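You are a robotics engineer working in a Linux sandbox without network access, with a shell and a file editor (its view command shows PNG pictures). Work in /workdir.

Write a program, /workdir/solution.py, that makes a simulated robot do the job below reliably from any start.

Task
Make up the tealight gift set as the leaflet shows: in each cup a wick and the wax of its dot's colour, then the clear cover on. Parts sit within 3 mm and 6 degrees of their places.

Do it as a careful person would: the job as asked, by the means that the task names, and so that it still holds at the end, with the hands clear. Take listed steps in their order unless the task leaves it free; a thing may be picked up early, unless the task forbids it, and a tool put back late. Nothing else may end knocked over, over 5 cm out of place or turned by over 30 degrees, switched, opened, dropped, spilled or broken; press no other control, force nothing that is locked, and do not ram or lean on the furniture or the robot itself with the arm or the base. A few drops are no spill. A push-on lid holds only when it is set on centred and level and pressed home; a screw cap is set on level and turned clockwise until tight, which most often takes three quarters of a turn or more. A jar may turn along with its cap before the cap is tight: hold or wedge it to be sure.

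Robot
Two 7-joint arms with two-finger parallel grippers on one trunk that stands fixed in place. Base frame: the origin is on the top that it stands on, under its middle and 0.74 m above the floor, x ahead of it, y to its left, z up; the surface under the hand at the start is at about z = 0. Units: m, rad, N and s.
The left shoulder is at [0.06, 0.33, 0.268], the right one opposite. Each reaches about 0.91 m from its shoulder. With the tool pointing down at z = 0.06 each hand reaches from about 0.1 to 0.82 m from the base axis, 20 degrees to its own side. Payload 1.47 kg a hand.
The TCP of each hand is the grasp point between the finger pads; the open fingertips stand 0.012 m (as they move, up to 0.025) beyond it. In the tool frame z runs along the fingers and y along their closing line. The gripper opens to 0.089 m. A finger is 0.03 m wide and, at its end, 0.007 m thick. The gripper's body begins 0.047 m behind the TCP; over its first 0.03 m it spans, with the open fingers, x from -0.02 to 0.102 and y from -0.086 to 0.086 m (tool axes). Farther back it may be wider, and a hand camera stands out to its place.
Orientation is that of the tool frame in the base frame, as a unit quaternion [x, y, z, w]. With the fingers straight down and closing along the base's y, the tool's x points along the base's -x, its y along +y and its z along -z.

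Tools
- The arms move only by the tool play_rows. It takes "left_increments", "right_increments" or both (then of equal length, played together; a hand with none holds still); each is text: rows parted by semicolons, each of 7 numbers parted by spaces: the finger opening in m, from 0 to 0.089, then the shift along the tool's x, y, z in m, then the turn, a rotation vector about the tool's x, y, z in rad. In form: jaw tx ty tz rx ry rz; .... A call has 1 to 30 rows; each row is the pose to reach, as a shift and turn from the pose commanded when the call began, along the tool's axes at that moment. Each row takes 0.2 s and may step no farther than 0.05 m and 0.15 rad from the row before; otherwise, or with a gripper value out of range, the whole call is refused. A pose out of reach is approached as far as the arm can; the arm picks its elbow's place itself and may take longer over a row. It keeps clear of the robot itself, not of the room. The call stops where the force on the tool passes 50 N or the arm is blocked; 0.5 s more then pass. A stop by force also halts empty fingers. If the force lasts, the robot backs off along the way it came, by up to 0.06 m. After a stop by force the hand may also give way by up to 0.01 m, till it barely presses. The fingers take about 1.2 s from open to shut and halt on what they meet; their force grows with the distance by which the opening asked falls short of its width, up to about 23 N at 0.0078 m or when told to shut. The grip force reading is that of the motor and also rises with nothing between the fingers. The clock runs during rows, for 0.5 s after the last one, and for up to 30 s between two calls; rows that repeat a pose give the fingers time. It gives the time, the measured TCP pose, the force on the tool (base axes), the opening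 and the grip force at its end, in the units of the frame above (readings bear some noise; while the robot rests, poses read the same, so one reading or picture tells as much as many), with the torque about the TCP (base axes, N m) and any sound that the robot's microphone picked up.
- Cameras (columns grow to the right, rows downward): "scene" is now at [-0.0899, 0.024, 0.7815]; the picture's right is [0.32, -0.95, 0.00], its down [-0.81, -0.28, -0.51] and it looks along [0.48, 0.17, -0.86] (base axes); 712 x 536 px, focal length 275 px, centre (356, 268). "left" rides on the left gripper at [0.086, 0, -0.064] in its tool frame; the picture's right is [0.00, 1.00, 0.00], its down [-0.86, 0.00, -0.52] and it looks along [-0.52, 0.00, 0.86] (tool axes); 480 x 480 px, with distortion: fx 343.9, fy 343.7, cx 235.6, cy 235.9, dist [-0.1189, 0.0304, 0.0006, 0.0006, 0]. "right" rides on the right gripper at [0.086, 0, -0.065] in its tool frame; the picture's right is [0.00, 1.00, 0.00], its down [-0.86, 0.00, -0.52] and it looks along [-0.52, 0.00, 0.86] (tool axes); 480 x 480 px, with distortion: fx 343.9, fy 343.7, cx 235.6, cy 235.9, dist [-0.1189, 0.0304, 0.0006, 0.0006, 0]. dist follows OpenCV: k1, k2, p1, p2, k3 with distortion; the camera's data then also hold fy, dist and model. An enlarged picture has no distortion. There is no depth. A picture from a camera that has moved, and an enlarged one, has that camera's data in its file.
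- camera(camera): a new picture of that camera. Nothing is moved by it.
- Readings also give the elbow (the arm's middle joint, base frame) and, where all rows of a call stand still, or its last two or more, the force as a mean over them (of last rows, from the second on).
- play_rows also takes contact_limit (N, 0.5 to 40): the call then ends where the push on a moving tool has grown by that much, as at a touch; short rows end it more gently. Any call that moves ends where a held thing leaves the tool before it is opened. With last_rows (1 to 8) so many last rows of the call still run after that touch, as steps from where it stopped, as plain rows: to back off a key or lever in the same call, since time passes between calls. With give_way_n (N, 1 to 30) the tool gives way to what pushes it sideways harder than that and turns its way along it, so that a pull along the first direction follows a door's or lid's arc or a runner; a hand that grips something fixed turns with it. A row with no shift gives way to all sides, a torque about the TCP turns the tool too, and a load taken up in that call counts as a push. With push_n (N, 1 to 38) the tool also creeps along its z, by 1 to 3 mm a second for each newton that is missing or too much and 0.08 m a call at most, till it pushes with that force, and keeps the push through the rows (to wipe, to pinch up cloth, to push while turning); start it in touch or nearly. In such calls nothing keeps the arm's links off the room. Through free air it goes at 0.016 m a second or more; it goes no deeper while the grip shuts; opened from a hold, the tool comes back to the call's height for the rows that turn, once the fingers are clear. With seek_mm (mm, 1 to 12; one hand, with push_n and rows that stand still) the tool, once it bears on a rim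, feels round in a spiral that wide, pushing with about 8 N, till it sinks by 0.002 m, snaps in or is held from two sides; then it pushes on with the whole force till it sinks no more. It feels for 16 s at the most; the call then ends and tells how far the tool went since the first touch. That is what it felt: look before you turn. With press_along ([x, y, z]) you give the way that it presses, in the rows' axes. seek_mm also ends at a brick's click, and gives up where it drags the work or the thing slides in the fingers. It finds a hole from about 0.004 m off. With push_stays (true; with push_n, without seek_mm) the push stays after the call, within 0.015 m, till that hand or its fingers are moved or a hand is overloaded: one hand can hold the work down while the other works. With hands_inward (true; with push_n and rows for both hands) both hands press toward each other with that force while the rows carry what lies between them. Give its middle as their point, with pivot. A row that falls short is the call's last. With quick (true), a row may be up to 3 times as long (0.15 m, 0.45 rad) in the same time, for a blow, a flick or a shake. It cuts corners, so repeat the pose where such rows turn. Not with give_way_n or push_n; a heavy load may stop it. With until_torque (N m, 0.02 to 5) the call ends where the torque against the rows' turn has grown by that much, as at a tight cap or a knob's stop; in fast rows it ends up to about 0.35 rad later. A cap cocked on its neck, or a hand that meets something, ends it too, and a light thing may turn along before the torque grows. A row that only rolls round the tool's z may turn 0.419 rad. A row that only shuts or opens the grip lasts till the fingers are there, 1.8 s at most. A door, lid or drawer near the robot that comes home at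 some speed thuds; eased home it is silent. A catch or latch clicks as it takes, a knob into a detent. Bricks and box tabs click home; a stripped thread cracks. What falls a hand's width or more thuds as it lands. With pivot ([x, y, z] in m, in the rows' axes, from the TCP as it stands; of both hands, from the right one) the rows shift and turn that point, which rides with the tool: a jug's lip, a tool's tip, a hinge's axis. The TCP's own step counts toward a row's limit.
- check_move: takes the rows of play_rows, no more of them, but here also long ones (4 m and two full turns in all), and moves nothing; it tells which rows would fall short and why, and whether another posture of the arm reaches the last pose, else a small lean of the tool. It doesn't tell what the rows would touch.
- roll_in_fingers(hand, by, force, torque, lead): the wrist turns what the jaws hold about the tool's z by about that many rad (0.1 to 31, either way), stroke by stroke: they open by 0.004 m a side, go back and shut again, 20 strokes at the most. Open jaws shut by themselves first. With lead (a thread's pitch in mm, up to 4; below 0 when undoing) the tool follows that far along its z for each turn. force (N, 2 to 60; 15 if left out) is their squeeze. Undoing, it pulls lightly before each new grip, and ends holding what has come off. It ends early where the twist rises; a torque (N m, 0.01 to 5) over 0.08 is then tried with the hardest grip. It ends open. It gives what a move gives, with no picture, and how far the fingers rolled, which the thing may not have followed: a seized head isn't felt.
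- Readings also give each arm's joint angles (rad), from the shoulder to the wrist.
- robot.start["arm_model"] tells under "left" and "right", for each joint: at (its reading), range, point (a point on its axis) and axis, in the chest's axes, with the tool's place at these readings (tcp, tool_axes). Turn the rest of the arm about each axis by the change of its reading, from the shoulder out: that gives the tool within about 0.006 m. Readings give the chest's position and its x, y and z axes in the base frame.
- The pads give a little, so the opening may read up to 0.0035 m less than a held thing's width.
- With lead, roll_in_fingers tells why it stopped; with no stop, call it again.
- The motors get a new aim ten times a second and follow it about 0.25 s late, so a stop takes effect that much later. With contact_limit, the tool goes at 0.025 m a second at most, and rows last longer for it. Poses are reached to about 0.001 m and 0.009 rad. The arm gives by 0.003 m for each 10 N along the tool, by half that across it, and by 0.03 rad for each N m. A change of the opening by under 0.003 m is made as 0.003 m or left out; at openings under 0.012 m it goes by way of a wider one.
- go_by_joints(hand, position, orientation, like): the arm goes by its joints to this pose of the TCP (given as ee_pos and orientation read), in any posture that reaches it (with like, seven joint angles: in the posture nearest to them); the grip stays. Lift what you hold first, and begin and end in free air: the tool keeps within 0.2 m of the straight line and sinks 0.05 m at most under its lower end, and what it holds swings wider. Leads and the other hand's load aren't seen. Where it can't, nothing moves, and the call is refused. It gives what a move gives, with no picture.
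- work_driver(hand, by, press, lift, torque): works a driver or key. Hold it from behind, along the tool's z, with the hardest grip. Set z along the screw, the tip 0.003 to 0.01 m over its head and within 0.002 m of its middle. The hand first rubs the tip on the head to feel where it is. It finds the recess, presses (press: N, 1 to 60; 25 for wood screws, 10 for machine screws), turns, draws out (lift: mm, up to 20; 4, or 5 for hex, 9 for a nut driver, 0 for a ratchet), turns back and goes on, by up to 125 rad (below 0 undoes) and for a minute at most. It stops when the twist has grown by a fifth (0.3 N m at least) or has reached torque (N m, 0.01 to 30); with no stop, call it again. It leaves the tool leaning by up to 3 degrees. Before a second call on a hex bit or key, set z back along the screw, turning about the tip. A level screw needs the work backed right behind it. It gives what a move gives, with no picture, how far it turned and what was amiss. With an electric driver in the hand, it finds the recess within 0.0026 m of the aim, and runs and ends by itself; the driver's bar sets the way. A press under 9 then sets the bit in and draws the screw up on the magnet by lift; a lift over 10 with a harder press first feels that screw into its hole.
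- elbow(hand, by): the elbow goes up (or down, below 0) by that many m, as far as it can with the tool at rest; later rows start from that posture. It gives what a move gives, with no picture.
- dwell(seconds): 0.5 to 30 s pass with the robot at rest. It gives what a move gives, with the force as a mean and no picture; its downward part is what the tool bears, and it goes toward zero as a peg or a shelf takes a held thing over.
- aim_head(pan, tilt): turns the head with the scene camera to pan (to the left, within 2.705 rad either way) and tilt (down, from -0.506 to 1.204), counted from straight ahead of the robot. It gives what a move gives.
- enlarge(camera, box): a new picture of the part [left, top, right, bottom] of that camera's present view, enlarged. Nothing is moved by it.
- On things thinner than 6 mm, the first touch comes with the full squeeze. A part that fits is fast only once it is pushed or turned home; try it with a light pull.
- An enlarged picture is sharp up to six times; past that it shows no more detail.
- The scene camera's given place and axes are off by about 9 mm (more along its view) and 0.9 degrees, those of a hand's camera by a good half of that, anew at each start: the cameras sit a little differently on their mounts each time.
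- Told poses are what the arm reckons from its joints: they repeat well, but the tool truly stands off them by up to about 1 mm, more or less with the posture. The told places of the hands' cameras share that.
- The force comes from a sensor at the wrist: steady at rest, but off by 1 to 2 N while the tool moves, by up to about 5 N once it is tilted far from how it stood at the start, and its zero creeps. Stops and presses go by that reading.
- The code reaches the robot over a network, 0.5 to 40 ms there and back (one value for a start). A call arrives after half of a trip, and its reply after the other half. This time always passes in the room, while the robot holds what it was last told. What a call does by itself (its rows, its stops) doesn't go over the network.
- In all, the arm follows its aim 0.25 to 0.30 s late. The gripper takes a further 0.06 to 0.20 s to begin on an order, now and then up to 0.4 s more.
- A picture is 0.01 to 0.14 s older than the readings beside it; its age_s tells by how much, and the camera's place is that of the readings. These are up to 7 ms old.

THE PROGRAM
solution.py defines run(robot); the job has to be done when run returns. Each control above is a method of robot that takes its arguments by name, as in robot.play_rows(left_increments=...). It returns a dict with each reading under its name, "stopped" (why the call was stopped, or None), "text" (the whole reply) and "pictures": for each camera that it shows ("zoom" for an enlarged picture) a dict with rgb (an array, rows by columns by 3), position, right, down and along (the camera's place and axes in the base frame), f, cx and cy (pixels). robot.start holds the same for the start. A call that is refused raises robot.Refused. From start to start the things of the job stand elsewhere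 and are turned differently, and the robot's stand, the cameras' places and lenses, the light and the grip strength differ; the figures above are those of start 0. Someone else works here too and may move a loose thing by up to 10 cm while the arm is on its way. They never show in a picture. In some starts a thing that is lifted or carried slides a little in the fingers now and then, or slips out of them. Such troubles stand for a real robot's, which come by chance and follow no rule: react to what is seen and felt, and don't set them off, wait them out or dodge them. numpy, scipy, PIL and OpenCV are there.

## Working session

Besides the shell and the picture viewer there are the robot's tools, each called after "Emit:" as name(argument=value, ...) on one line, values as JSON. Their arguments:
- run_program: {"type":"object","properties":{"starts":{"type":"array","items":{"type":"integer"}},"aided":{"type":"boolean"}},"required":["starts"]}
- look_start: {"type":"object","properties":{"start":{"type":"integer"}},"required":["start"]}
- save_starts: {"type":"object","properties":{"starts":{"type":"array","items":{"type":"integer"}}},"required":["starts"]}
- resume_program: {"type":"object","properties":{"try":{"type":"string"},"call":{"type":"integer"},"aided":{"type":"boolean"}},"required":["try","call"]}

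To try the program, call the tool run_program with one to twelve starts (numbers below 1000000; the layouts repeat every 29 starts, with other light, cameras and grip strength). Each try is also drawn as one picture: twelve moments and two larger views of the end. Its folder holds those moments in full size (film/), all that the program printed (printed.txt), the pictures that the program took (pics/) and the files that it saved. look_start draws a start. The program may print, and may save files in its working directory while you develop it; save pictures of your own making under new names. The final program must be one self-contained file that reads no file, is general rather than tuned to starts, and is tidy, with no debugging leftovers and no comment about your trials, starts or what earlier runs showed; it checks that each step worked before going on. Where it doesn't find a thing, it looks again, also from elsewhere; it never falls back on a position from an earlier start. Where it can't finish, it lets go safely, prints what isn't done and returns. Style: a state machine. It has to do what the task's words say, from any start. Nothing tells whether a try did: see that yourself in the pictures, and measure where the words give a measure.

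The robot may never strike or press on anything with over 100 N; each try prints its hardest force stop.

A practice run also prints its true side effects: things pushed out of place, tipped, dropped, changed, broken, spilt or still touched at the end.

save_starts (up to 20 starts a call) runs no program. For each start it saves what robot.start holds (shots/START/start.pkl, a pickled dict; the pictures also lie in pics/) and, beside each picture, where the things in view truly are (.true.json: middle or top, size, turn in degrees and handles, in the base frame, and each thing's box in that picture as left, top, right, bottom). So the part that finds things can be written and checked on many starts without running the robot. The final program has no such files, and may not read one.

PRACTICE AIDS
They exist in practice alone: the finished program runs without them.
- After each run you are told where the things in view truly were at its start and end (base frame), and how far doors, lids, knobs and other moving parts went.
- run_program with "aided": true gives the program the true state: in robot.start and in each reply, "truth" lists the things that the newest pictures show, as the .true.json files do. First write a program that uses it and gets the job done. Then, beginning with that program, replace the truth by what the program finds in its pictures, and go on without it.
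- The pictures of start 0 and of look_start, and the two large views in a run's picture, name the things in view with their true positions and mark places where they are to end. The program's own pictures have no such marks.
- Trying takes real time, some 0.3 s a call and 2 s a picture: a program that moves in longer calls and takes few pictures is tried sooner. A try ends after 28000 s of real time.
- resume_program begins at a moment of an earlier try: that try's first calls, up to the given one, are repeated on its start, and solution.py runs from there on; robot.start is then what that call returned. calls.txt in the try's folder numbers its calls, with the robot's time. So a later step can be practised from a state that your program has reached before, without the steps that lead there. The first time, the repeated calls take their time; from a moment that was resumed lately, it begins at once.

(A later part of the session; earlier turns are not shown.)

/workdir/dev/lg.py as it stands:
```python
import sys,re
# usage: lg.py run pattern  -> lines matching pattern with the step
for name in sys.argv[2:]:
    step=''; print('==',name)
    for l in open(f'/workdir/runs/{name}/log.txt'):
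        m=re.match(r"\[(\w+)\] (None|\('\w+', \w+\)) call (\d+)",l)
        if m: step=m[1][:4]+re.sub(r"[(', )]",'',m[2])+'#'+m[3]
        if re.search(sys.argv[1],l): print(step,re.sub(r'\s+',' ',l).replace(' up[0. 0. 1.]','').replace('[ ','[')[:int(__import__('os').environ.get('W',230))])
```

```bash
cd /workdir && W=210 python3 dev/lg.py 'SETBACK|stop|REFUSED|Trace|Error|set down|sunk|touched' 014_start166 014_start150 | head -40; grep -A40 -m1 "\[locate\] ('cover'" runs/014_start166/log.txt | grep -vE "^\[|shift" | sed 's/  */ /g' | cut -c1-200 | head -24
```

```text
== 014_start166
graswick3#357  sunk [-0.0002 -0.0002 0.0004] 
set_wick3#371  set down [0.3128 0.5078 0.0413] [-0.3919 -0.2263 -0.8918] 0.706 <wick [295. 497.5 29.3] up[-0.24 -0.14 0.96] t16 s0.79> 
set_wick3#371  touched [0.0009 -0.0006 0.0009] 
carrcoverNone#603  !! SETBACK the holder has been moved w 0.0536 
survcoverNone#606  !! SETBACK the holder is not in sight w 0.0536 
carrcoverNone#658  !! SETBACK the holder has been moved w 0.0532 
set_coverNone#688  set down [0.2428 -0.0448 0.0567] [-0.1468 0.2543 -0.9559] 0.075 <cover [240. -40. 32.] up[-0. -0. 1.] t0 s0.80> 
set_coverNone#688  touched [-0.0004 -0.0004 -0.0001] 
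set_coverNone#715  set down [0.2399 -0.0398 0.0575] [0.0021 -0.0037 -1. ] 0.014 <cover [240. -40. 32.] up[-0. 0. 1.] t0 s0.76 err[0. 1. 0.] t0> 
set_coverNone#715  touched [-0.0003 0.0002 0.0007] 
set_coverNone#741  set down [0.24 -0.0399 0.0565] [-0.0022 0.0039 -1. ] 0.014 <cover [240. -40. 32.] up[0. -0. 1.] t0 s0.79 err[0. 1. 0.] t0> 
set_coverNone#741  touched [-0.0004 -0.0006 0. ] 
set_coverNone#766  set down [0.2398 -0.0397 0.0565] [-0.0019 0.0032 -1. ] 0.014 <cover [240. -40. 32.] up[-0. -0. 1.] t0 s0.76 err[0. 1. 0.] t0> 
set_coverNone#766  touched [0.0005 0.0001 0.0002] 
set_coverNone#791  set down [0.24 -0.04 0.0573] [0.0009 -0.0015 -1. ] 0.014 <cover [240. -40. 32.] up[-0. -0. 1.] t0 s0.76 err[0. 0. -0.] t0> 
set_coverNone#791  touched [-0.0003 -0.0007 0.0001] 
set_coverNone#816  set down [0.2401 -0.0401 0.0568] [-0.0005 0.0009 -1. ] 0.014 <cover [240. -40. 32.] up[-0. -0. 1.] t0 s0.75 err[0. 1. 0.] t0> 
set_coverNone#816  touched [0.0001 -0.0007 0.0002] 
set_coverNone#841  set down [0.24 -0.04 0.0571] [0.0001 -0.0002 -1. ] 0.014 <cover [240. -40. 32.] t0 s0.75 err[0. 1. 0.] t0> 
set_coverNone#841  touched [0.0001 -0.0004 0.0005] 
set_coverNone#841  !! SETBACK the part can't be taken so that it goes on its seat w 0.058 
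== 014_start150
graswick0#355  sunk [0.0001 -0.0003 -0.0005] 
set_wick0#367  set down [0.3434 0.4335 0.0353] [0.0348 -0.0602 -0.9976] 3.852 <wick [342.5 435. 13.4] up[0.49 -0.86 -0.16] t99 s0.77> 
set_wick0#367  touched [0.0003 -0.0009 -0.0003] 
graswick0#383  sunk [0.0006 -0.0013 0.0008] 
set_wick0#396  set down [0.3605 0.4454 0.0425] [-0.3973 -0.2294 -0.8886] 0.638 <wick [342.5 435. 29.3] up[-0.24 -0.14 0.96] t16 s0.77 err[0.5 0. 16.3] t99> 
set_wick0#396  touched [0.0006 -0.0005 0.0001] 
graswax0#573  !! SETBACK the fingers missed the part w 0.0308 
 located <cover [350. -35. 32.] up[0. 0. 1.] t0 s0.80 err[-1. 0. 0.] t0> 
 pick [ 0.35 -0.0403 0.0562] [ 0.0002 0.2955 -0.9553] 0.078 <cover [ 2.1 -0. 24.7] up[-0.3 0. -0.96] t163 s0.80> 
 holder [0.2516 0.2883 0.0444 0. ] 0.000 [([0.252, 0.283, 0.012], 2.0)]
 !! SETBACK the holder has been moved w 0.0536
 holder [0.2516 0.2883 0.0444 0.0006] [0.000] [([0.252, 0.283, 0.012], 2.0)]
 !! SETBACK the holder is not in sight w 0.0536
 holder [0.2512 0.2884 0.0428 0.0005] [0.770] [([0.252, 0.283, 0.012], 2.0)]
 loose 0 missing [] []
 holder [0.2512 0.2884 0.0428 0. ] 0.000 [([0.252, 0.283, 0.012], 2.0)]
 !! SETBACK the holder has been moved w 0.0532
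 holder [0.2512 0.2879 0.0442 0. ] [0.792] [([0.252, 0.283, 0.012], 2.0)]
 loose 0 missing [] []
 set down [ 0.2428 -0.0448 0.0567] [-0.1468 0.2543 -0.9559] 0.075 <cover [240. -40. 32.] up[-0. -0. 1.] t0 s0.80> 
 touched [-0.0004 -0.0004 -0.0001] 
 located <cover [240.2 -39. 32. ] up[0. 0. 1.] t0 s0.76 err[0.3 2. 0. ] t0> 
 pick [ 0.2402 -0.039 0.057 ] [ 0. 0. -1.] 0.212 <cover [ 0. 0. 25.] up[ 0. 0. -1.] t180 s0.76> 
 set down [ 0.2399 -0.0398 0.0575] [ 0.0021 -0.0037 -1. ] 0.014 <cover [240. -40. 32.] up[-0. 0. 1.] t0 s0.76 err[0. 1. 0.] t0> 
 touched [-0.0003 0.0002 0.0007] 
 located <cover [240.8 -40.2 32. ] up[0. 0. 1.] t0 s0.79 err[0.8 0.8 0. ] t0> 
```

```bash
cd /workdir && W=250 python3 dev/lg.py 'SETBACK|stop|REFUSED|Trace|Error|set down|sunk|touched|located <wick|loose|close look|on holder|travel' 014_start146 | sed 's/up\[[^]]*\]//g' | head -48
```

```text
== 014_start146
seekNone#56  close look <wick [430.2 438.8 28. ] t0 s0.70 err[0.2 -0.2 0. ] t0> [<wick [429.9 439.6 28. ] t0 s0.83 err[-0.1 0.6 0. ] t0>, <wick [429.8 439.5 28. ] t0 s0.84 err[-0.2 0.5 0. ] t0>, <wick [430. 439.5 28. ] t0 s0.83 err[-0. 0.5 0. ] t0>] 
seekNone#56  close look <wick [182.1 563.1 15.7]  t107 s0.66> [<wick [178.1 569.3 10. ]  t118 s0.29>, <wick [222. 450.3 22.5]  t56 s0.32>, <wick [236.5 472.5 19.1]  t43 s0.31>] 
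seekNone#56  close look <wick [181.7 584.2 12.9]  t109 s0.62> [<wick [199.3 589.8 13.8]  t98 s0.26>, <wick [212. 659.9 26.7]  t52 s0.32>, <wick [157.7 480.9 19.8]  t36 s0.18>] 
seekNone#56  close look <wick [243.6 -329.2 29. ]  t33 s0.43> [<wick [251.2 -317.1 12.9]  t73 s0.32>, <wick [172.1 -392.3 27. ]  t50 s0.49>, <wick [170.5 -405.7 26.6]  t52 s0.25>] 
seekNone#56  close look <wick [182.1 785.3 13.1]  t110 s0.38> [<wick [188.2 791.2 6.8]  t107 s0.19>, <wick [83.6 691.9 25. ]  t60 s0.13>, <wick [100.4 763.3 20.3]  t29 s0.12>] 
seekNone#56  close look <wick [259.8 -327.6 29.2]  t30 s0.37> [<wick [258.1 -321.8 28.7]  t37 s0.38>, <wick [281.5 -290.1 8.8]  t86 s0.38>, <wick [303.6 -290.1 8.5]  t87 s0.38>] 
seekNone#56  close look <wick [181.8 751.5 14.2]  t102 s0.33> [<wick [186.2 759.6 5.7]  t104 s0.17>, <wick [240.1 812.7 11.1]  t91 s0.26>, <wick [241.8 813.1 10.5]  t93 s0.25>] 
searNone#112  on holder [<wick [150.9 130.5 15.3]  t106 s0.50>, <wick [162.9 157. 14.9]  t104 s0.50>, <wick [151.8 132. 19.5]  t81 s0.49>, <wick [150.3 148.6 12.4]  t74 s0.49>] 
searNone#112  loose 11 missing ['wick'] ['<purple [299. -57.1 19. ]  t28 s1.00 err[-0. -0.1 0. ] t28>', '<wick [430.2 428.9 19.2]  t42 s0.64 err[0.2 -10.1 -8.8] t0>'] 
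grascup1#169  #180 play_rows stop: stopped in row 3 (left hand): the held thing left the tool; the commanded pose is now the measured one [] p [0.416, 0.3411, 0.1053] F [-0.1, -0.1, -0.3] w 0.034 
grascup1#169  !! SETBACK the move was cut short w 0.034 
seekcup1#247  close look <wick [168.9 625.6 20.8]  t55 s0.45> [<wick [199.2 642.3 14.1]  t102 s0.28>, <wick [206.4 611.6 19.8]  t36 s0.36>, <wick [200.2 707.4 10.2]  t81 s0.34>] 
seekcup1#247  close look <wick [166.1 644.6 17.4]  t53 s0.42> [<wick [193.6 636.4 23.5] t0 s0.16>, <wick [201.6 721.8 8.4]  t87 s0.33>, <wick [202.7 563.9 28. ] t0 s0.32>] 
seekcup1#247  close look <wick [309.9 -329.7 27.6]  t46 s0.40> [<wick [321.6 -340.3 5.3]  t103 s0.47>, <wick [300.6 -342.2 17.7]  t52 s0.50>, <wick [316.3 -342.6 17.7]  t72 s0.48>] 
seekcup1#247  close look <wick [181.5 694.7 12.8]  t73 s0.40> [<wick [183.4 692.8 27.1]  t49 s0.22>, <wick [218.3 651.8 16.8]  t56 s0.30>, <wick [215.8 657.3 21.1]  t56 s0.30>] 
seekcup1#247  close look <wick [235.3 -334.5 17.7]  t51 s0.40> [<wick [233.2 -327.8 13.1]  t115 s0.31>, <wick [170. -392.4 27.2]  t48 s0.50>, <wick [170.4 -394. 26.8]  t51 s0.49>] 
seekcup1#247  close look <wick [185.2 717.4 20.3]  t28 s0.38> [<wick [185.4 725.7 6.5]  t106 s0.21>, <wick [193.3 645. 14.2]  t67 s0.22>, <wick [189.5 647.9 19.4]  t62 s0.22>] 
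seekcup1#247  close look <wick [185.5 677.4 25.3]  t59 s0.36> [<wick [192.3 699.6 25.7]  t28 s0.21>, <wick [219.1 591.2 16.1]  t60 s0.30>, <wick [217.5 612.1 19.3]  t59 s0.27>] 
searcup1#301  on holder [<wick [264.6 251.5 27.1]  t108 s0.48>, <wick [332.6 93.8 38.7]  t38 s0.47>, <wick [213.8 129.5 42.1]  t37 s0.47>, <wick [262.8 253.8 26.6]  t109 s0.47>] 
searcup1#301  loose 11 missing ['wick'] ['<wick [430.2 428.9 19.2]  t42 s0.64 err[0.2 -10.1 -8.8] t0>', '<purple [299. -57. 18.7]  t26 s1.00 err[0. -0. -0.3] t28>', '<wick [466.4 294.5 5.7]  t95 s0.75 err[-0
locawick0#433  located <wick [429.8 439.1 28. ] t0 s0.86 err[-0.2 0.1 0. ] t0> 
locawick1#474  located <wick [416.8 437.8 8.8]  t86 s0.40> 
locawick1#474  !! SETBACK the part is not where it was w 0.0884 
seekwick1#544  close look <wick [184. 648.4 14.1]  t68 s0.62> [<wick [188.5 646.2 16.5]  t58 s0.32>, <wick [188. 654.5 17.4]  t53 s0.34>, <wick [187.5 649.8 17.2]  t54 s0.34>] 
seekwick1#544  close look <wick [183.7 584. 17.2]  t112 s0.60> [<wick [189.7 578.6 26. ]  t55 s0.29>, <wick [218.8 588.7 16.6]  t57 s0.36>, <wick [219.3 574.5 16.3]  t59 s0.36>] 
seekwick1#544  close look <wick [183.7 604.9 15.7]  t79 s0.55> [<wick [191.2 624.2 24.8]  t30 s0.28>, <wick [214.1 630.3 25.4]  t58 s0.34>, <wick [215.3 558.8 21.8]  t56 s0.33>] 
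seekwick1#544  close look <wick [433.1 -207.3 25.8]  t56 s0.53> [<wick [434. -177.6 29.4]  t20 s0.41>, <wick [443.4 -178.2 26.7]  t51 s0.43>, <wick [351. -199.3 14.5]  t96 s0.42>] 
seekwick1#544  close look <wick [436.5 -218.6 10.3]  t81 s0.41> [<wick [435.2 -187. 29.3]  t15 s0.29>, <wick [450. -172.5 17.3]  t54 s0.42>, <wick [441.7 -203.9 28.4]  t40 s0.41>] 
seekwick1#544  close look <wick [184.8 732.7 16.9]  t56 s0.37> [<wick [186.4 736.8 5.2]  t102 s0.19>, <wick [231.4 812.9 16. ]  t92 s0.25>, <wick [236.6 806.7 17.7]  t51 s0.15>] 
searwick1#591  on holder [<wick [172.6 133.8 38. ] t0 s0.60 err[0.6 -0.2 0. ] t0>, <wick [172.4 133.8 37.4] t0 s0.58 err[0.4 -0.2 -0.6] t0>, <wick [341.8 110.8 40. ]  t61 s0.56>, <wick [328.3 92.1 29.1]  t31 s0.56>] 
searwick1#591  loose 8 missing [] ['<wick [466.4 294.5 5.7]  t95 s0.75 err[-0.6 -0.5 1.7] t99>', '<purple [299.1 -57.2 18.5]  t25 s0.99 err[0.1 -0.2 -0.5] t28>', '<wick [341.8 110.8 40. ]  t61 s0.56>', '<wic
locawick1#604  located <wick [331.9 138.6 27.3]  t103 s0.43> 
locawick1#604  !! SETBACK the part is not where it was w 0.0884 
seekwick1#673  close look <wick [435.5 -191.1 11.2]  t78 s0.43> [<wick [443.7 -149.3 5.3]  t97 s0.46>, <wick [371.8 -142.2 19. ] t0 s0.47>, <wick [371.6 -170.6 19. ] t0 s0.46>] 
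seekwick1#673  close look <wick [184.2 662.9 17.8]  t51 s0.40> [<wick [190. 660.3 17.6]  t52 s0.22>, <wick [190.6 603.1 24.1]  t64 s0.34>, <wick [190.5 617.5 24.5]  t62 s0.32>] 
seekwick1#673  travel to [0.1498 0.6539 0.1242] left [-0.0005 0.0003 0.0005 -0.0059 -0.0033 -0.0009] q [0.01 -1.7 -1.3 2.6 -1.26 1.55 -0.51] plan [-1.4 -0.31 -0.05 2.7 0.42 0.75 -1.76] 
seekwick1#673  close look <wick [164.7 653.9 17.1]  t55 s0.40> [<wick [194.2 653.6 28. ] t0 s0.14>, <wick [202.5 582.9 5.1]  t97 s0.41>, <wick [202.6 599.7 4.4]  t100 s0.40>] 
seekwick1#673  travel to [0.1549 0.707 0.1242] left [-0.0005 -0. -0.0002 0.0082 0.0049 -0.0008] q [0.16 -1.6 -1.34 2.41 -1.26 1.5 -0.55] plan [-1.27 -0.12 -0.18 2.53 0.41 0.74 -1.76] 
seekwick1#673  close look <wick [169.8 707. 17.1]  t55 s0.39> [<wick [179.3 710. 19.1]  t82 s0.22>, <wick [199.5 796. 9. ]  t85 s0.36>, <wick [215.6 680.1 15.2]  t63 s0.33>] 
seekwick1#673  close look <wick [184.2 715.1 18. ]  t50 s0.38> [<wick [185.5 714.7 6.8]  t107 s0.18>, <wick [190.5 676.3 24.3]  t63 s0.28>, <wick [267.5 797.1 14.4]  t103 s0.27>] 
seekwick1#673  close look <wick [188.3 703.4 29.3]  t27 s0.37> [<wick [191.3 705.2 26.8]  t51 s0.23>, <wick [192.2 669.5 24.9]  t60 s0.34>, <wick [190.8 673.6 26.1]  t55 s0.34>] 
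seekwick1#673  close look <wick [314.6 -328.8 14.2]  t67 s0.27> [<wick [326.8 -322.4 13.6]  t81 s0.42>, <wick [241. -337.4 9.7]  t83 s0.60>, <wick [419.3 -346.5 20.9]  t76 s0.54>] 
seekwick1#673  loose 8 missing [] ['<wick [466.4 294.5 5.7]  t95 s0.75 err[-0.6 -0.5 1.7] t99>', '<wick [328.3 92.1 29.1]  t31 s0.56>', '<purple [298.8 -57.2 19.1]  t28 s0.98 err[-0.2 -0.2 0.1] t28>', '<wick [
locawick1#723  located <wick [214.9 -325.4 26. ]  t55 s0.41> 
locawick1#723  !! SETBACK the part is not where it was w 0.0884 
seekwick1#797  close look <wick [182.6 593.8 16.9]  t89 s0.60> [<wick [178.7 591.1 9.7]  t117 s0.27>, <wick [211.7 647.6 25.6]  t57 s0.33>, <wick [211.7 577. 25.5]  t58 s0.31>] 
seekwick1#797  close look <wick [179.2 736.9 5. ]  t97 s0.60> [<wick [178.3 729. 25. ]  t60 s0.27>, <wick [223.3 808.3 19. ]  t82 s0.27>, <wick [221.9 807.6 20. ]  t79 s0.26>] 
```

```bash
cd /workdir && wc -l src/*.py && cat src/a_head.py && cat src/k_arm.py
```

```text
  154 src/a_head.py
  196 src/b_view.py
  115 src/c_holder.py
  190 src/d_parts.py
  127 src/e_edges.py
   79 src/f_wicks.py
  199 src/g_room.py
  135 src/k_arm.py
  305 src/l_plan.py
  476 src/m_machine.py
 1976 total
"""Makes up the tealight gift set: four cups, four wicks, four waxes, then the clear cover.

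The left hand does the work and finds everything with its own camera, whose mount is
calibrated on the holder. Lengths are in metres, in the base frame unless noted.
"""
from collections import Counter
from copy import copy
from dataclasses import dataclass, field, replace
from functools import cached_property, partial
from itertools import combinations, product

import cv2
import numpy as np
from scipy import ndimage
from scipy.optimize import least_squares
from scipy.spatial.transform import Rotation

UP = np.array([0.0, 0.0, 1.0])

# Holder, in its own frame: x along the row of pockets, the dots on the -y side.
POCKET_X = 0.051 * (np.arange(4) - 1.5)
POCKET_RADIUS, POCKET_EDGE, POCKET_FLOOR = 0.0211, 0.0223, 0.016
DOT_Y, DOT_RADIUS, DOT_TOP = -0.0344, 0.0065, 0.016
BASE_OUTLINE, LEDGE_TOP = (0.110, -0.0418, 0.0319), 0.015
PLATFORM_OUTLINE, PLATFORM_TOP = (0.102, -0.024, 0.024), 0.0236

# Parts: half width and height. A wax goes by the name of its colour.
WAXES = ("pink", "purple", "teal", "cream")
SIZES = {"cup": (0.0202, 0.019), "wick": (0.0075, 0.038), "cover": (0.0268, 0.046),
         **{colour: (0.018, 0.024) for colour in WAXES}}
CUP_MOUTH, CUP_THROAT, CUP_FLOOR, CHAMFER = 0.0193, 0.0186, 0.003, 0.001
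STEM_RADIUS, DISC_HEIGHT, COLLAR_RADIUS, COLLAR_TOP, HOLE_RADIUS = 0.0012, 0.0011, 0.00175, 0.005, 0.002
COVER_HALF_LENGTH, LABEL_HALF_LENGTH = 0.1045, 0.025
BOARD_TOP = 0.009

WORK_AREA = np.array([[0.05, -0.40], [0.64, 0.80]])


# ---------------------------------------------------------------- geometry

def unit(v):
    return v / np.maximum(np.linalg.norm(v, axis=-1, keepdims=True), 1e-12)


def wrap(angle):
    return (angle + np.pi) % (2 * np.pi) - np.pi


def rot(axis, angle):
    v = np.zeros(np.shape(angle) + (3,))
    v[..., "xyz".index(axis)] = angle
    return Rotation.from_rotvec(v).as_matrix()


def turn(rotvec):
    return Rotation.from_rotvec(rotvec).as_matrix()


def grid(*ranges):
    return np.stack(np.meshgrid(*ranges, indexing="ij"), -1).reshape(-1, len(ranges))


def circle(centre, radius, count):
    """Points and tangents of a level circle."""
    a = np.linspace(0, 2 * np.pi, count, endpoint=False)
    return centre + radius * np.c_[np.cos(a), np.sin(a), 0 * a], np.c_[-np.sin(a), np.cos(a), 0 * a]


def segment(a, b, count):
    a, b = np.array(a, float), np.array(b, float)
    return a + (b - a) * np.linspace(0.06, 0.94, count)[:, None], np.tile(unit(b - a), (count, 1))


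def rectangle(half_x, y0, y1, z):
    c = [(-half_x, y0, z), (half_x, y0, z), (half_x, y1, z), (-half_x, y1, z)]
    return join(segment(c[i], c[(i + 1) % 4], 12 if i % 2 else 28) for i in range(4))


def join(curves):
    return tuple(np.concatenate(part) for part in zip(*curves))


def frame_of(pose):
    """Origin and axes of a flat thing at the pose (x, y, yaw), or (x, y, yaw, z)."""
    cos, sin = np.cos(pose[2]), np.sin(pose[2])
    return np.array([pose[0], pose[1], sum(pose[3:])]), np.array([[cos, -sin, 0], [sin, cos, 0], [0, 0, 1]])


def placed(pose, points):
    origin, axes = frame_of(pose)
    return np.asarray(points) @ axes.T + origin


def local(pose, points):
    origin, axes = frame_of(pose)
    return (points - origin) @ axes


def upright_along(axis):
    """The least turn that takes UP to each axis."""
    tilt = np.arccos(np.clip(axis[..., 2:], -1, 1))
    return turn(unit(np.cross(UP, axis) + [1e-9, 0, 0]) * tilt)


def tilted(tilts, count):
    """Axes of a part at each tilt, toward `count` directions."""
    tilt, way = grid(tilts, np.linspace(0, 2 * np.pi, count, endpoint=False)).T
    return upright_along(np.c_[np.sin(tilt) * np.cos(way), np.sin(tilt) * np.sin(way), np.cos(tilt)])


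@dataclass(eq=False)
class Part:
    """A part's pose: the middle of its underside, and axes with z its up and x the way the cover's label reads."""
    kind: str
    foot: np.ndarray
    axes: np.ndarray = field(default_factory=lambda: np.eye(3))
    score: float = 0.0

    @property
    def up(self):
        return self.axes[:, 2]

    @property
    def tilt(self):
        return np.arccos(np.clip(self.up[2], -1, 1))

    @property
    def top(self):
        return self.foot + self.up * SIZES[self.kind][1]

    @property
    def middle(self):
        return (self.foot + self.top) / 2

    @property
    def lowest(self):
        return self.foot[2] - foot_height(self.kind, self.up[2])

    def shifted(self, by):
        return replace(self, foot=self.foot + by)

    def out_of(self, place, axes):
        """The same part, taken from the frame (place, axes) into the frame that this is given in."""
        return replace(self, foot=place + axes @ self.foot, axes=axes @ self.axes)

    def into(self, place, axes):
        return replace(self, foot=(self.foot - place) @ axes, axes=axes.T @ self.axes)


def foot_height(kind, rise):
    """Height of the foot over a part's lowest point; `rise` is the upward share of its axis."""
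    radius, height = SIZES[kind]
    lean = np.sqrt(np.maximum(1 - rise ** 2, 0))
    return np.maximum(radius * lean, (STEM_RADIUS if kind == "wick" else radius) * lean - height * rise)


# ---------------------------------------------------------------- the arm

DOWN = np.diag([-1.0, 1.0, -1.0])
WIDE_OPEN = 0.089


def pointing(yaw, lean=0.0):
    """Tool axes: straight down, leant about the closing line (camera side up if positive), turned."""
    return rot("z", yaw) @ rot("y", lean) @ DOWN


def fingertip(opening):
    """How far the fingertips stand beyond the TCP."""
    return np.interp(opening, [0, 0.02, 0.036, 0.045, 0.06, 0.089], [0.0241, 0.0251, 0.0245, 0.0234, 0.0208, 0.012])


class Kinematics:
    """Closed-form model of a 7-joint arm with a ball shoulder, from the robot's own description."""

    def __init__(self, start, hand):
        model = start["arm_model"][hand]
        chest = np.array(start["chest axes"]).T
        points = np.array(model["point"] + [model["tcp"]]) @ chest.T + start["chest position"]
        axes = np.array(model["axis"]) @ chest.T
        for i, angle in enumerate(model["at"]):
            back = turn(-angle * unit(axes[i]))
            points[i + 1:] = (points[i + 1:] - points[i]) @ back.T + points[i]
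            axes[i + 1:] = axes[i + 1:] @ back.T
        self.shoulder = points[1]
        self.upper, self.fore, self.hand = np.diff(points[[1, 3, 5, 7]], axis=0) * [1, 0, 1]
        self.signs = np.sign(axes[:, 1] + axes[:, 2])
        self.limits = np.array(model["range"])

    def forward(self, joints):
        """TCP places, tool axes, elbows and wrists for rows of joint angles."""
        t = np.atleast_2d(joints) * self.signs
        upper = rot("z", t[:, 0]) @ rot("y", t[:, 1]) @ rot("z", t[:, 2])
        fore = upper @ rot("y", t[:, 3])
        hand = fore @ rot("z", t[:, 4]) @ rot("y", t[:, 5])
        elbow = self.shoulder + upper @ self.upper
        wrist = elbow + fore @ self.fore
        return wrist + hand @ self.hand, hand @ rot("z", t[:, 6] + np.pi), elbow, wrist

    def postures(self, place, axes):
        """Rows of joint angles that reach a pose with the wrist bent its usual way, over the range of the last joint."""
        t7 = np.linspace(-2.6, 2.6, 161)
        hand = axes @ rot("z", -t7 - np.pi)
        reach = np.einsum("nji,nj->ni", hand, self.shoulder - place + hand @ self.hand)
        a, b = np.linalg.norm(self.upper), np.linalg.norm(self.fore)
        with np.errstate(invalid="ignore"):
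            t4 = np.arccos(((reach ** 2).sum(1) - a * a - b * b) / (2 * a * b))
            t4 += np.arctan2(self.upper[0], self.upper[2]) - np.arctan2(self.fore[0], self.fore[2])
            back = -(rot("y", -np.nan_to_num(t4)) @ self.upper + self.fore)
            t6 = wrap(np.arccos(back[:, 2] / np.hypot(reach[:, 0], reach[:, 2])) - np.arctan2(reach[:, 0], reach[:, 2]))
        real = np.isfinite(t4 + t6)
        if not real.any():
            return np.zeros((0, 7))
        t4, t6, t7, hand, reach, back = (v[real] for v in (t4, t6, t7, hand, reach, back))
        mid = np.einsum("nij,nj->ni", rot("y", t6), reach)
        t5 = wrap(np.arctan2(back[:, 1], back[:, 0]) - np.arctan2(mid[:, 1], mid[:, 0]))
        upper = hand @ rot("y", -t6) @ rot("z", -t5) @ rot("y", -t4)
        t1, t2 = np.arctan2(upper[:, 1, 2], upper[:, 0, 2]), np.arccos(np.clip(upper[:, 2, 2], -1, 1))
        t3 = np.arctan2(upper[:, 2, 1], -upper[:, 2, 0])
        q = np.vstack([np.c_[t1, t2, t3, t4, t5, t6, t7],
                       np.c_[wrap(t1 + np.pi), -t2, wrap(t3 + np.pi), t4, t5, t6, t7]]) * self.signs
        usual = (np.abs(q[:, 4]) < 1.5) & (q[:, 5] > 0.25) & (np.abs(q[:, 2]) < 1.6)
        return q[usual & ((q > self.limits[:, 0] + 0.02) & (q < self.limits[:, 1] - 0.02)).all(1)]

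    def strain(self, q):
        """How awkward postures are: the elbow swung out or folded tight, twisted, or close to a joint's limit."""
        room = np.minimum(q - self.limits[:, 0], self.limits[:, 1] - q)
        swivel, folded = np.sin(q[:, 1]) * np.sin(q[:, 2]), np.maximum(1 - room[:, 3] / 0.22, 0)
        return 10 * swivel ** 2 + 14 * folded ** 2 + 0.5 * q[:, 4] ** 2 + 0.2 * q[:, 2] ** 2 + (0.03 / room).sum(1)

    def best(self, place, axes):
        """The easiest posture for a pose and its strain; (None, inf) if there is none."""
        q = self.postures(place, axes)
        if not len(q):
            return None, np.inf
        strain = self.strain(q)
        return q[strain.argmin()], strain.min()


class Arm:
    """One arm's readings and elementary moves. A move returns whether it ran to its end."""

    def __init__(self, robot, hand):
        self.robot, self.hand, self.model = robot, hand, Kinematics(robot.start, hand)
        self.read(robot.start)
        self.jaw = min(self.width, WIDE_OPEN)

    def read(self, reply):
        self.place = np.array(reply[f"{self.hand}_ee_pos"])
        self.axes = Rotation.from_quat(reply[f"{self.hand}_orientation"]).as_matrix()
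        self.joints, self.width = np.array(reply[f"{self.hand}_joint angles"]), reply[f"{self.hand}_grip_width"]
        return not reply.get("stopped")

    def row_to(self, place, axes):
        return np.concatenate([(place - self.place) @ self.axes, Rotation.from_matrix(self.axes.T @ axes).as_rotvec()], -1)

    def play(self, rows, **options):
        text = ";".join(" ".join(f"{v:.6f}" for v in (self.jaw, *row)) for row in rows)
        return self.read(self.robot.play_rows(**{f"{self.hand}_increments": text}, **options))

    def glide(self, place, axes=None, step=0.025, **options):
        """Goes to a pose in a straight line."""
        row = self.row_to(place, self.axes if axes is None else axes)
        count = int(min(max(np.linalg.norm(row[:3]) / step, np.linalg.norm(row[3:]) / 0.1), 28)) + 1
        return self.play(np.outer(np.r_[1:count + 1, count] / count, row), **options)

    def shift(self, by, **options):
        return self.glide(self.place + by, **options)

    def follow(self, places, axes):
        """Goes through poses that lie a row's step apart."""
        for rows in np.array_split(np.arange(len(places)), len(places) // 25 + 1):
            if not self.play(self.row_to(places[rows], axes[rows])):
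                return False
            left = self.row_to(places[rows[-1]], axes[rows[-1]])
            if np.linalg.norm(left[:3]) > 0.01 or np.linalg.norm(left[3:]) > 0.035:
                return False
        return True

    def grip(self, opening):
        self.jaw = opening
        self.play(np.zeros((1, 6)))
        return self.play(np.zeros((2, 6)))

    def swing(self, joints):
        """Goes to a posture by the joints, on a way of the robot's choosing: for use high over the table."""
        place, axes = (v[0] for v in self.model.forward(joints)[:2])
        return self.read(self.robot.go_by_joints(hand=self.hand, position=place.tolist(), like=np.asarray(joints).tolist(),
                                                 orientation=Rotation.from_matrix(axes).as_quat().tolist()))
```

```bash
cd /workdir && cat src/l_plan.py
```

```text
# ---------------------------------------------------------------- the scene and its clearance

ROBOT_COLUMNS = ((0.06, 0.33, 0.07), (-0.02, 0.0, 0.08), (0.06, -0.33, 0.09))
WALLS = (0.645, -0.5)


def hand_spheres(opening):
    """Rows (x, y, z, radius) of spheres that enclose the hand, in the tool frame."""
    half, tip = opening / 2, fingertip(opening)
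    side = np.vstack([
        grid([-0.0142, 0.0142], [half + 0.001, half + 0.006], [tip - 0.001], [0.0005]),
        grid(np.linspace(-0.0115, 0.0115, 5), [half + 0.0035], tip - np.arange(0.0036, 0.02, 0.005), [0.0036]),
        grid([-0.009, 0, 0.009], [half + 0.0065], tip - np.array([0.0255, 0.033, 0.0405]), [0.0065]),
        np.linspace([0, half + 0.013, tip - 0.05, 0.014], [0, half + 0.031, -0.066, 0.017], 4),
        [[0, half / 2 + 0.04, -0.082, 0.02], [0, 0.02, -0.067, 0.023], [0.075, 0.015, -0.09, 0.032],
         [0, 0.025, -0.11, 0.044], [-0.06, 0.015, -0.13, 0.032]]])
    middle = np.vstack([grid(np.linspace(0.03, 0.085, 4), [0], [-0.066], [0.022]), grid([0], [0], [-0.16, -0.2, -0.24], [0.052])])
    return np.vstack([side, side * [1, -1, 1, 1], middle])


def part_spheres(part):
    """Spheres that enclose a part."""
    radius, height = SIZES[part.kind]
    along = np.linspace(-0.08, 0.08, 5) if part.kind == "cover" else np.zeros(1)
    return np.c_[part.middle + np.outer(along, part.axes[:, 0]), np.full(len(along), np.hypot(radius, height / 2))]


def hull_points(part):
    """Points whose hull holds a part, with a little to spare."""
    radius, height = SIZES[part.kind]
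    if part.kind == "cover":
        points = grid(*(np.array([-1, 1]) * (half + 0.002) for half in (COVER_HALF_LENGTH, radius)), [0, height])
    else:
        points = np.vstack([circle(UP * z, radius + 0.002, 12)[0] for z in (-0.002, height)])
    return points @ part.axes.T + part.foot


def columns(points):
    return np.min([np.hypot(points[..., 0] - x, points[..., 1] - y) - radius for x, y, radius in ROBOT_COLUMNS], 0)


def walls(points):
    return np.minimum(WALLS[0] - points[..., 0], points[..., 1] - WALLS[1])


def unexplored(points):
    """What may stand on the table before it has been looked at."""
    return points[..., 2] - 0.17


@dataclass
class Scene:
    """What is known of the table. Seated parts are kept by their step, in the holder's frame."""
    holder: np.ndarray = None
    boards: list = field(default_factory=list)
    obstacles: list = field(default_factory=lambda: [unexplored])
    loose: list = field(default_factory=list)
    seated: dict = field(default_factory=dict)

    def parts(self):
        return self.loose + [part.out_of(*frame_of(self.holder)) for part in self.seated.values()]

    def empty_pockets(self):
        return [i for i in range(4) if ("cup", i) not in self.seated]

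    def to_holder(self, points):
        u, v, z = np.moveaxis(local(self.holder, points), -1, 0)
        return np.min([outside(np.abs(u) - half, np.maximum(low - v, v - high), z - top)
                       for (half, low, high), top in ((BASE_OUTLINE, DOT_TOP), (PLATFORM_OUTLINE, PLATFORM_TOP))], 0)

    def to_ground(self, points):
        return np.min([points[..., 2]] + [slab(*board, BOARD_TOP)(points) for board in self.boards], 0)

    def known(self, without=None):
        """Distance functions of the robot's stand, the holder and the parts."""
        parts = [partial(distance_to, part) for part in self.parts() if part is not without]
        return [columns] + parts + ([] if self.holder is None else [self.to_holder])

    def crowding(self, spheres, places, axes, scale, without=None):
        """For each pose of the tool, a cost that is 1 for each thing touched and soars beyond that."""
        centres = spheres[:, :3] @ axes.transpose(0, 2, 1) + places[:, None]
        middle = centres.mean(1)
        extent = np.linalg.norm(centres - middle[:, None], axis=2).max(initial=0) + spheres[:, 3].max() + 5 * scale
        cost = np.zeros(len(places))
        for solid in [self.to_ground, walls] + self.obstacles + self.known(without):
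            near = solid(middle) < extent
            if near.any():
                gap = (solid(centres[near]) - spheres[:, 3]).min(1)
                cost[near] += np.exp(-np.maximum(gap, 0) / scale) + 2000 * np.maximum(-gap, 0)
        return cost

    def free_spots(self):
        """A few roomy, level places within easy reach, as rows (x, y, z); those on a board come first."""
        cells = table_cells(np.array([[0.24, -0.12], [0.46, 0.62]]))
        low, high = (np.dstack([cells, np.full(cells.shape[:2], z)]) for z in (-1.0, 0.03))
        inside = np.max([np.full(cells.shape[:2], -1.0)] + [-slab(*board, BOARD_TOP)(low) for board in self.boards], 0)
        room = np.min([solid(high) for solid in self.obstacles + self.known()], 0)
        merit = np.minimum(room, 0.1) + 0.02 * (inside > 0) + 0.1 * np.minimum(np.abs(inside), 0.06)
        spots = np.reshape(peaks(merit * (np.abs(inside) > 0.025), cells, 0.05, 0.04, 6), (-1, 2))
        return np.c_[spots, BOARD_TOP * (self.to_ground(np.c_[spots, np.full(len(spots), 0.005)]) < 0)]


# ---------------------------------------------------------------- planning

PINCH_WIDTH = {"cup": 0.0403, "wick": 0.0023, "cover": 0.053, **dict.fromkeys(WAXES, 0.0357)}
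# How far a part may drop onto its seat where the fingers can't follow it down.
DROP = {"cup": 0.002, "wick": 0.002, "cover": 0.002, **dict.fromkeys(WAXES, 0.005)}
APPROACH = 0.05
MOST_LEAN, MOST_SEAT_LEAN, MOST_COST, MOST_SEAT_COST = 1.2, 0.65, 9.0, 5.5
RELAY_COST, LYING_WICK = 1.5, 1.73


def approach_opening(kind):
    return PINCH_WIDTH[kind] + 0.012


def release_opening(kind):
    return max(PINCH_WIDTH[kind] + 0.005, 0.012)


def grips(kind):
    """Ways to hold a part, as its poses in the tool frame with their cost as score, cheapest first.

    A grip pinches the part's axis at some depth under its top, at some inset from the fingertips
    and some offset across the pads, with the part leant in the pads' plane.
    """
    depths, insets, offsets, leans = [0.006, 0.003, 0.0095], [0.004], [0, -0.007, 0.007], np.arange(-11, 12) * 0.15
    if kind == "wick":
        depths, insets, offsets = np.arange(0.008, 0.029, 0.004), [0.004, 0.0025], [0, -0.006, 0.006, -0.012, 0.012]
        leans = np.arange(-13, 14) * 0.15
    elif kind == "cover":
        depths, offsets, leans = [0.016], [0], np.arange(-3, 4) * 0.15
    radius, height = SIZES[kind]
    tip, found = fingertip(PINCH_WIDTH[kind]), []
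    for lean, axes in zip(leans, pointing(0, leans).transpose(0, 2, 1)):
        for depth, inset, offset in product(depths, insets, offsets):
            foot = [offset, 0, tip - inset] - axes[:, 2] * (height - depth)
            disc = foot + axes[:, 2] * DISC_HEIGHT + np.outer([-radius, 0, radius], axes[:, 0])
            if kind != "wick" or outside(np.abs(disc[:, 0]) - 0.015, disc[:, 2] - tip).min() > 0.002:
                cost = 0.6 * abs(lean) + 30 * abs(offset) + 25 * abs(depth - depths[0]) + 300 * (insets[0] - inset)
                found.append(Part(kind, foot, axes, cost))
    if kind == "cover":
        found += [replace(grip, axes=grip.axes @ rot("z", np.pi)) for grip in found]
    return sorted(found, key=lambda grip: grip.score)


def spun(part):
    """Feet, axes and costs of the poses that will do for a part's; the cover's label should keep its direction."""
    if part.kind == "cover":
        axes, costs = part.axes @ rot("z", np.array([0, np.pi])), np.array([0, 2.0])
    else:
        spins, costs = np.linspace(0, 2 * np.pi, 24, endpoint=False), np.zeros(24)
        axes = rot("z", np.arctan2(part.up[1], part.up[0])) @ rot("y", part.tilt) @ rot("z", spins)
    return np.tile(part.foot, (len(axes), 1)), axes, costs


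@dataclass
class Pose:
    """A pose of the tool, a posture that reaches it, and the cost of choosing it."""
    place: np.ndarray
    axes: np.ndarray
    joints: np.ndarray = None
    cost: float = np.inf


class Planner:
    """Chooses grips, viewpoints and routes. Poses that led to a setback are shunned afterwards."""

    def __init__(self, model, scene):
        self.model, self.scene, self.shunned = model, scene, []

    def forearm_cost(self, joints):
        _, _, elbows, wrists = self.model.forward(joints)
        points = np.linspace(wrists, elbows, 6, axis=1)
        gaps = np.min([solid(points) for solid in self.scene.obstacles + [walls]], 0).min(1) - 0.06
        return np.exp(-np.maximum(gaps, 0) / 0.015) + 500 * np.maximum(-gaps, 0)

    def easiest(self, places, axes, costs, bound=MOST_COST):
        """The cheapest of some poses once the arm's strain is added; its cost is infinite if none will do."""
        best = Pose(None, None)
        for pose in self.shunned:
            costs = costs + 1.5 * np.exp(-((places - pose.place) ** 2).sum(1) / 0.03 ** 2 - ((axes - pose.axes) ** 2).sum((1, 2)) / 0.3)
        for i in np.argsort(costs):
            if costs[i] >= min(bound, best.cost):
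                break
            joints, strain = self.model.best(places[i], axes[i])
            cost = costs[i] + 0.1 * strain
            if cost < min(bound, best.cost):
                cost += self.forearm_cost(joints)[0]
            if cost < min(bound, best.cost):
                best = Pose(places[i], axes[i], joints, cost)
        return best

    def holding(self, poses, grip, opening, lift=0.0, without=None):
        """Places, axes and costs of the tool poses that hold a part, with this grip, at each of its poses.

        A part that is let go may drop by `lift`; for one that is taken, `without`, the way in has to be clear too.
        """
        (feet, axes, costs), spheres = poses, hand_spheres(opening)
        if without:
            spheres = np.vstack([spheres, spheres - [0, 0, APPROACH, 0]])
        tools = axes @ grip.axes.T
        places = feet - tools @ grip.foot
        lean = np.arccos(np.clip(-tools[:, 2, 2], -1, 1))
        costs = np.where(lean < MOST_LEAN, costs + 0.7 * lean ** 2, np.inf)
        usable = np.isfinite(costs)
        costs[usable] += self.scene.crowding(spheres, places[usable] + UP * lift, tools[usable], 0.004, without)
        return places, tools, costs

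    def seating(self, seat, grip, bound=MOST_COST):
        """The tool's pose that sets a held part on its seat, if it can be with the camera looking along the holder."""
        if seat.kind != grip.kind or np.arccos(np.clip(-grip.up[2], -1, 1)) > MOST_SEAT_LEAN:
            return Pose(None, None)
        places, tools, costs = self.holding(spun(seat), grip, release_opening(grip.kind), DROP[grip.kind])
        facing_off = tools[:, :, 0] @ (placed(self.scene.holder, np.zeros(3)) - seat.foot) * -3
        return self.easiest(places, tools, costs + np.maximum(facing_off, 0), min(bound, MOST_SEAT_COST))

    def rests(self, kind):
        """Feet, axes and costs of a part's poses on free spots: such that it stands up, or lying where it can be righted."""
        spots, safe = self.scene.free_spots(), {"wick": 0.42, "cover": 0.0}.get(kind, 0.7)
        lying = {"wick": LYING_WICK, "cover": 0.0}.get(kind, np.pi / 2)
        tilts = np.unique(np.r_[np.linspace(-safe, safe, 7), -lying, lying])
        spot, yaw, tilt = grid(range(len(spots)), np.linspace(0, 2 * np.pi, 12, endpoint=False), tilts).T
        spots, axes = spots[spot.astype(int)], rot("z", yaw) @ rot("y", tilt)
        feet = spots - axes[:, :, 2] * SIZES[kind][1] / 2
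        feet[:, 2] = spots[:, 2] + foot_height(kind, np.cos(tilt))
        costs = 0.05 * spot + np.where(np.abs(tilt) > safe, 3.0, 0.6 * (tilt / max(safe, 0.1)) ** 2)
        for i in np.flatnonzero(np.abs(tilt) > safe):
            tools = pointing(yaw[i] + np.pi * (tilt[i] < 0), 0.8)[None]
            places = spots[i] + UP * 0.015 - tools[:, :, 2] * 0.03
            costs[i] += self.easiest(places, tools, self.scene.crowding(hand_spheres(approach_opening(kind)), places, tools, 0.004)).cost
        return feet, axes, costs

    def setting_down(self, rests, grip, bound=MOST_COST):
        """The tool's pose that leaves a held part in one of its resting poses."""
        return self.easiest(*self.holding(rests, grip, release_opening(grip.kind), 0.001), bound)

    def picking(self, part, seat):
        """The tool's pose that takes a part such that it can go on to a seat, if need be by way of a free spot."""
        poses, rests = spun(part), self.rests(part.kind)
        best, bound, direct = Pose(None, None), 2 * MOST_COST, part.tilt < 0.1 and part.kind == seat.kind
        for grip in grips(part.kind):
            left = bound - grip.score
            pose = self.easiest(*self.holding(poses, grip, approach_opening(part.kind), without=part), min(left, MOST_COST))
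            if pose.cost < left:
                left = min(left - pose.cost, MOST_COST)
                onward = self.seating(seat, grip, left).cost
                if not np.isfinite(onward) and left > RELAY_COST and not (direct and np.isfinite(best.cost)):
                    onward = RELAY_COST + self.setting_down(rests, grip, left - RELAY_COST).cost + MOST_COST / 2 * direct
                if grip.score + pose.cost + onward < bound:
                    best, bound = pose, grip.score + pose.cost + onward
        return best

    def viewpoint(self, point, spheres, now, earlier=(), distance=0.2, yaws=None, leans=(0.0, 0.3, -0.25)):
        """A pose from which the camera sees a point, and from another side than the earlier views did."""
        yaws = np.linspace(0, 2 * np.pi, 12, endpoint=False) if yaws is None else yaws
        yaw, lean, back, aside, ahead = grid(yaws, leans, [0, 0.04, 0.09], [0, -0.05, 0.05], [0, 0.04]).T
        axes = pointing(yaw, lean)
        sights = np.einsum("nij,nj->ni", axes, np.outer(distance + back, CAMERA_AXES[:, 2]) + np.c_[ahead, aside, 0 * back])
        places = point - sights - axes @ CAMERA_PLACE
        costs = 6 * back + 4 * np.abs(aside) + 4 * ahead + 0.6 * np.abs(lean - leans[0]) + 0.03 * ((axes - now.axes) ** 2).sum((1, 2))
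        costs += 2 * self.scene.crowding(spheres, places, axes, 0.015)
        line = point - unit(sights)[:, None] * np.linspace(0.04, 0.16, 9)[:, None]
        costs += 3 * (np.min([solid(line) for solid in self.scene.obstacles + [columns]], 0).min(1) < 0.008)
        for view in earlier:
            costs += 3 * np.maximum(1 - np.arccos(np.clip(unit(sights) @ unit(point - view.place), -1, 1)) / 0.8, 0) ** 2
        return self.easiest(places, axes, costs)

    def beside(self, pose, shift):
        """A pose shifted, in the posture nearest to its own; the pose itself if that is out of reach."""
        options = self.model.postures(pose.place + shift, pose.axes)
        if not len(options):
            return pose
        return replace(pose, place=pose.place + shift, joints=options[((options - pose.joints) ** 2).sum(1).argmin()])

    def route(self, start, goal, spheres):
        """The postures to pass through between two poses: straight, or higher up, or over the middle of the table."""
        def cost(route):
            steps = np.vstack([np.linspace(a, b, int(np.abs(b - a).max() / 0.05) + 3) for a, b in zip(route, route[1:])])
            crowding = self.scene.crowding(spheres, *self.model.forward(steps)[:2], 0.012) + self.forearm_cost(steps)
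            return np.sum(crowding[1:] * np.abs(np.diff(steps, axis=0)).max(1)) * 10 + crowding.max() + 0.3 * len(route)

        routes = []
        for height in (0, 0.14, 0.19, 0.25, 0.32):
            ends = [self.beside(pose, UP * (height - pose.place[2])).joints if height > pose.place[2] + 0.01 else None
                    for pose in (start, goal)]
            middle = np.array([0.32, np.clip((start.place[1] + goal.place[1]) / 2, -0.1, 0.6), max(height, 0.25)])
            home = np.r_[self.model.best(middle, pointing(np.pi))[0][:6], (start.joints[6] + goal.joints[6]) / 2]
            for way in ([ends[0], ends[1]], [ends[0], home, ends[1]]):
                routes.append([start.joints, *(q for q in way if q is not None), goal.joints])
        return min(routes, key=cost)

    def path(self, route):
        """The tool's places and axes along a route, a row's step apart, with a pause at each corner."""
        rows = []
        for a, b in zip(route, route[1:]):
            share = np.linspace(0, 1, 60)
            places, axes = self.model.forward(a + np.outer(share, b - a))[:2]
            turns = Rotation.from_matrix(axes[1:] @ axes[:-1].transpose(0, 2, 1)).magnitude()
            progress = np.r_[0, np.cumsum(np.maximum(np.linalg.norm(np.diff(places, axis=0), axis=1) / 0.035, turns / 0.105) + 1e-6)]
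            marks = np.interp(np.linspace(0, progress[-1], int(progress[-1]) + 2)[1:], progress, share)
            rows.append(a + np.outer(np.r_[marks, 1], b - a))
        return self.model.forward(np.vstack(rows))[:2]
```

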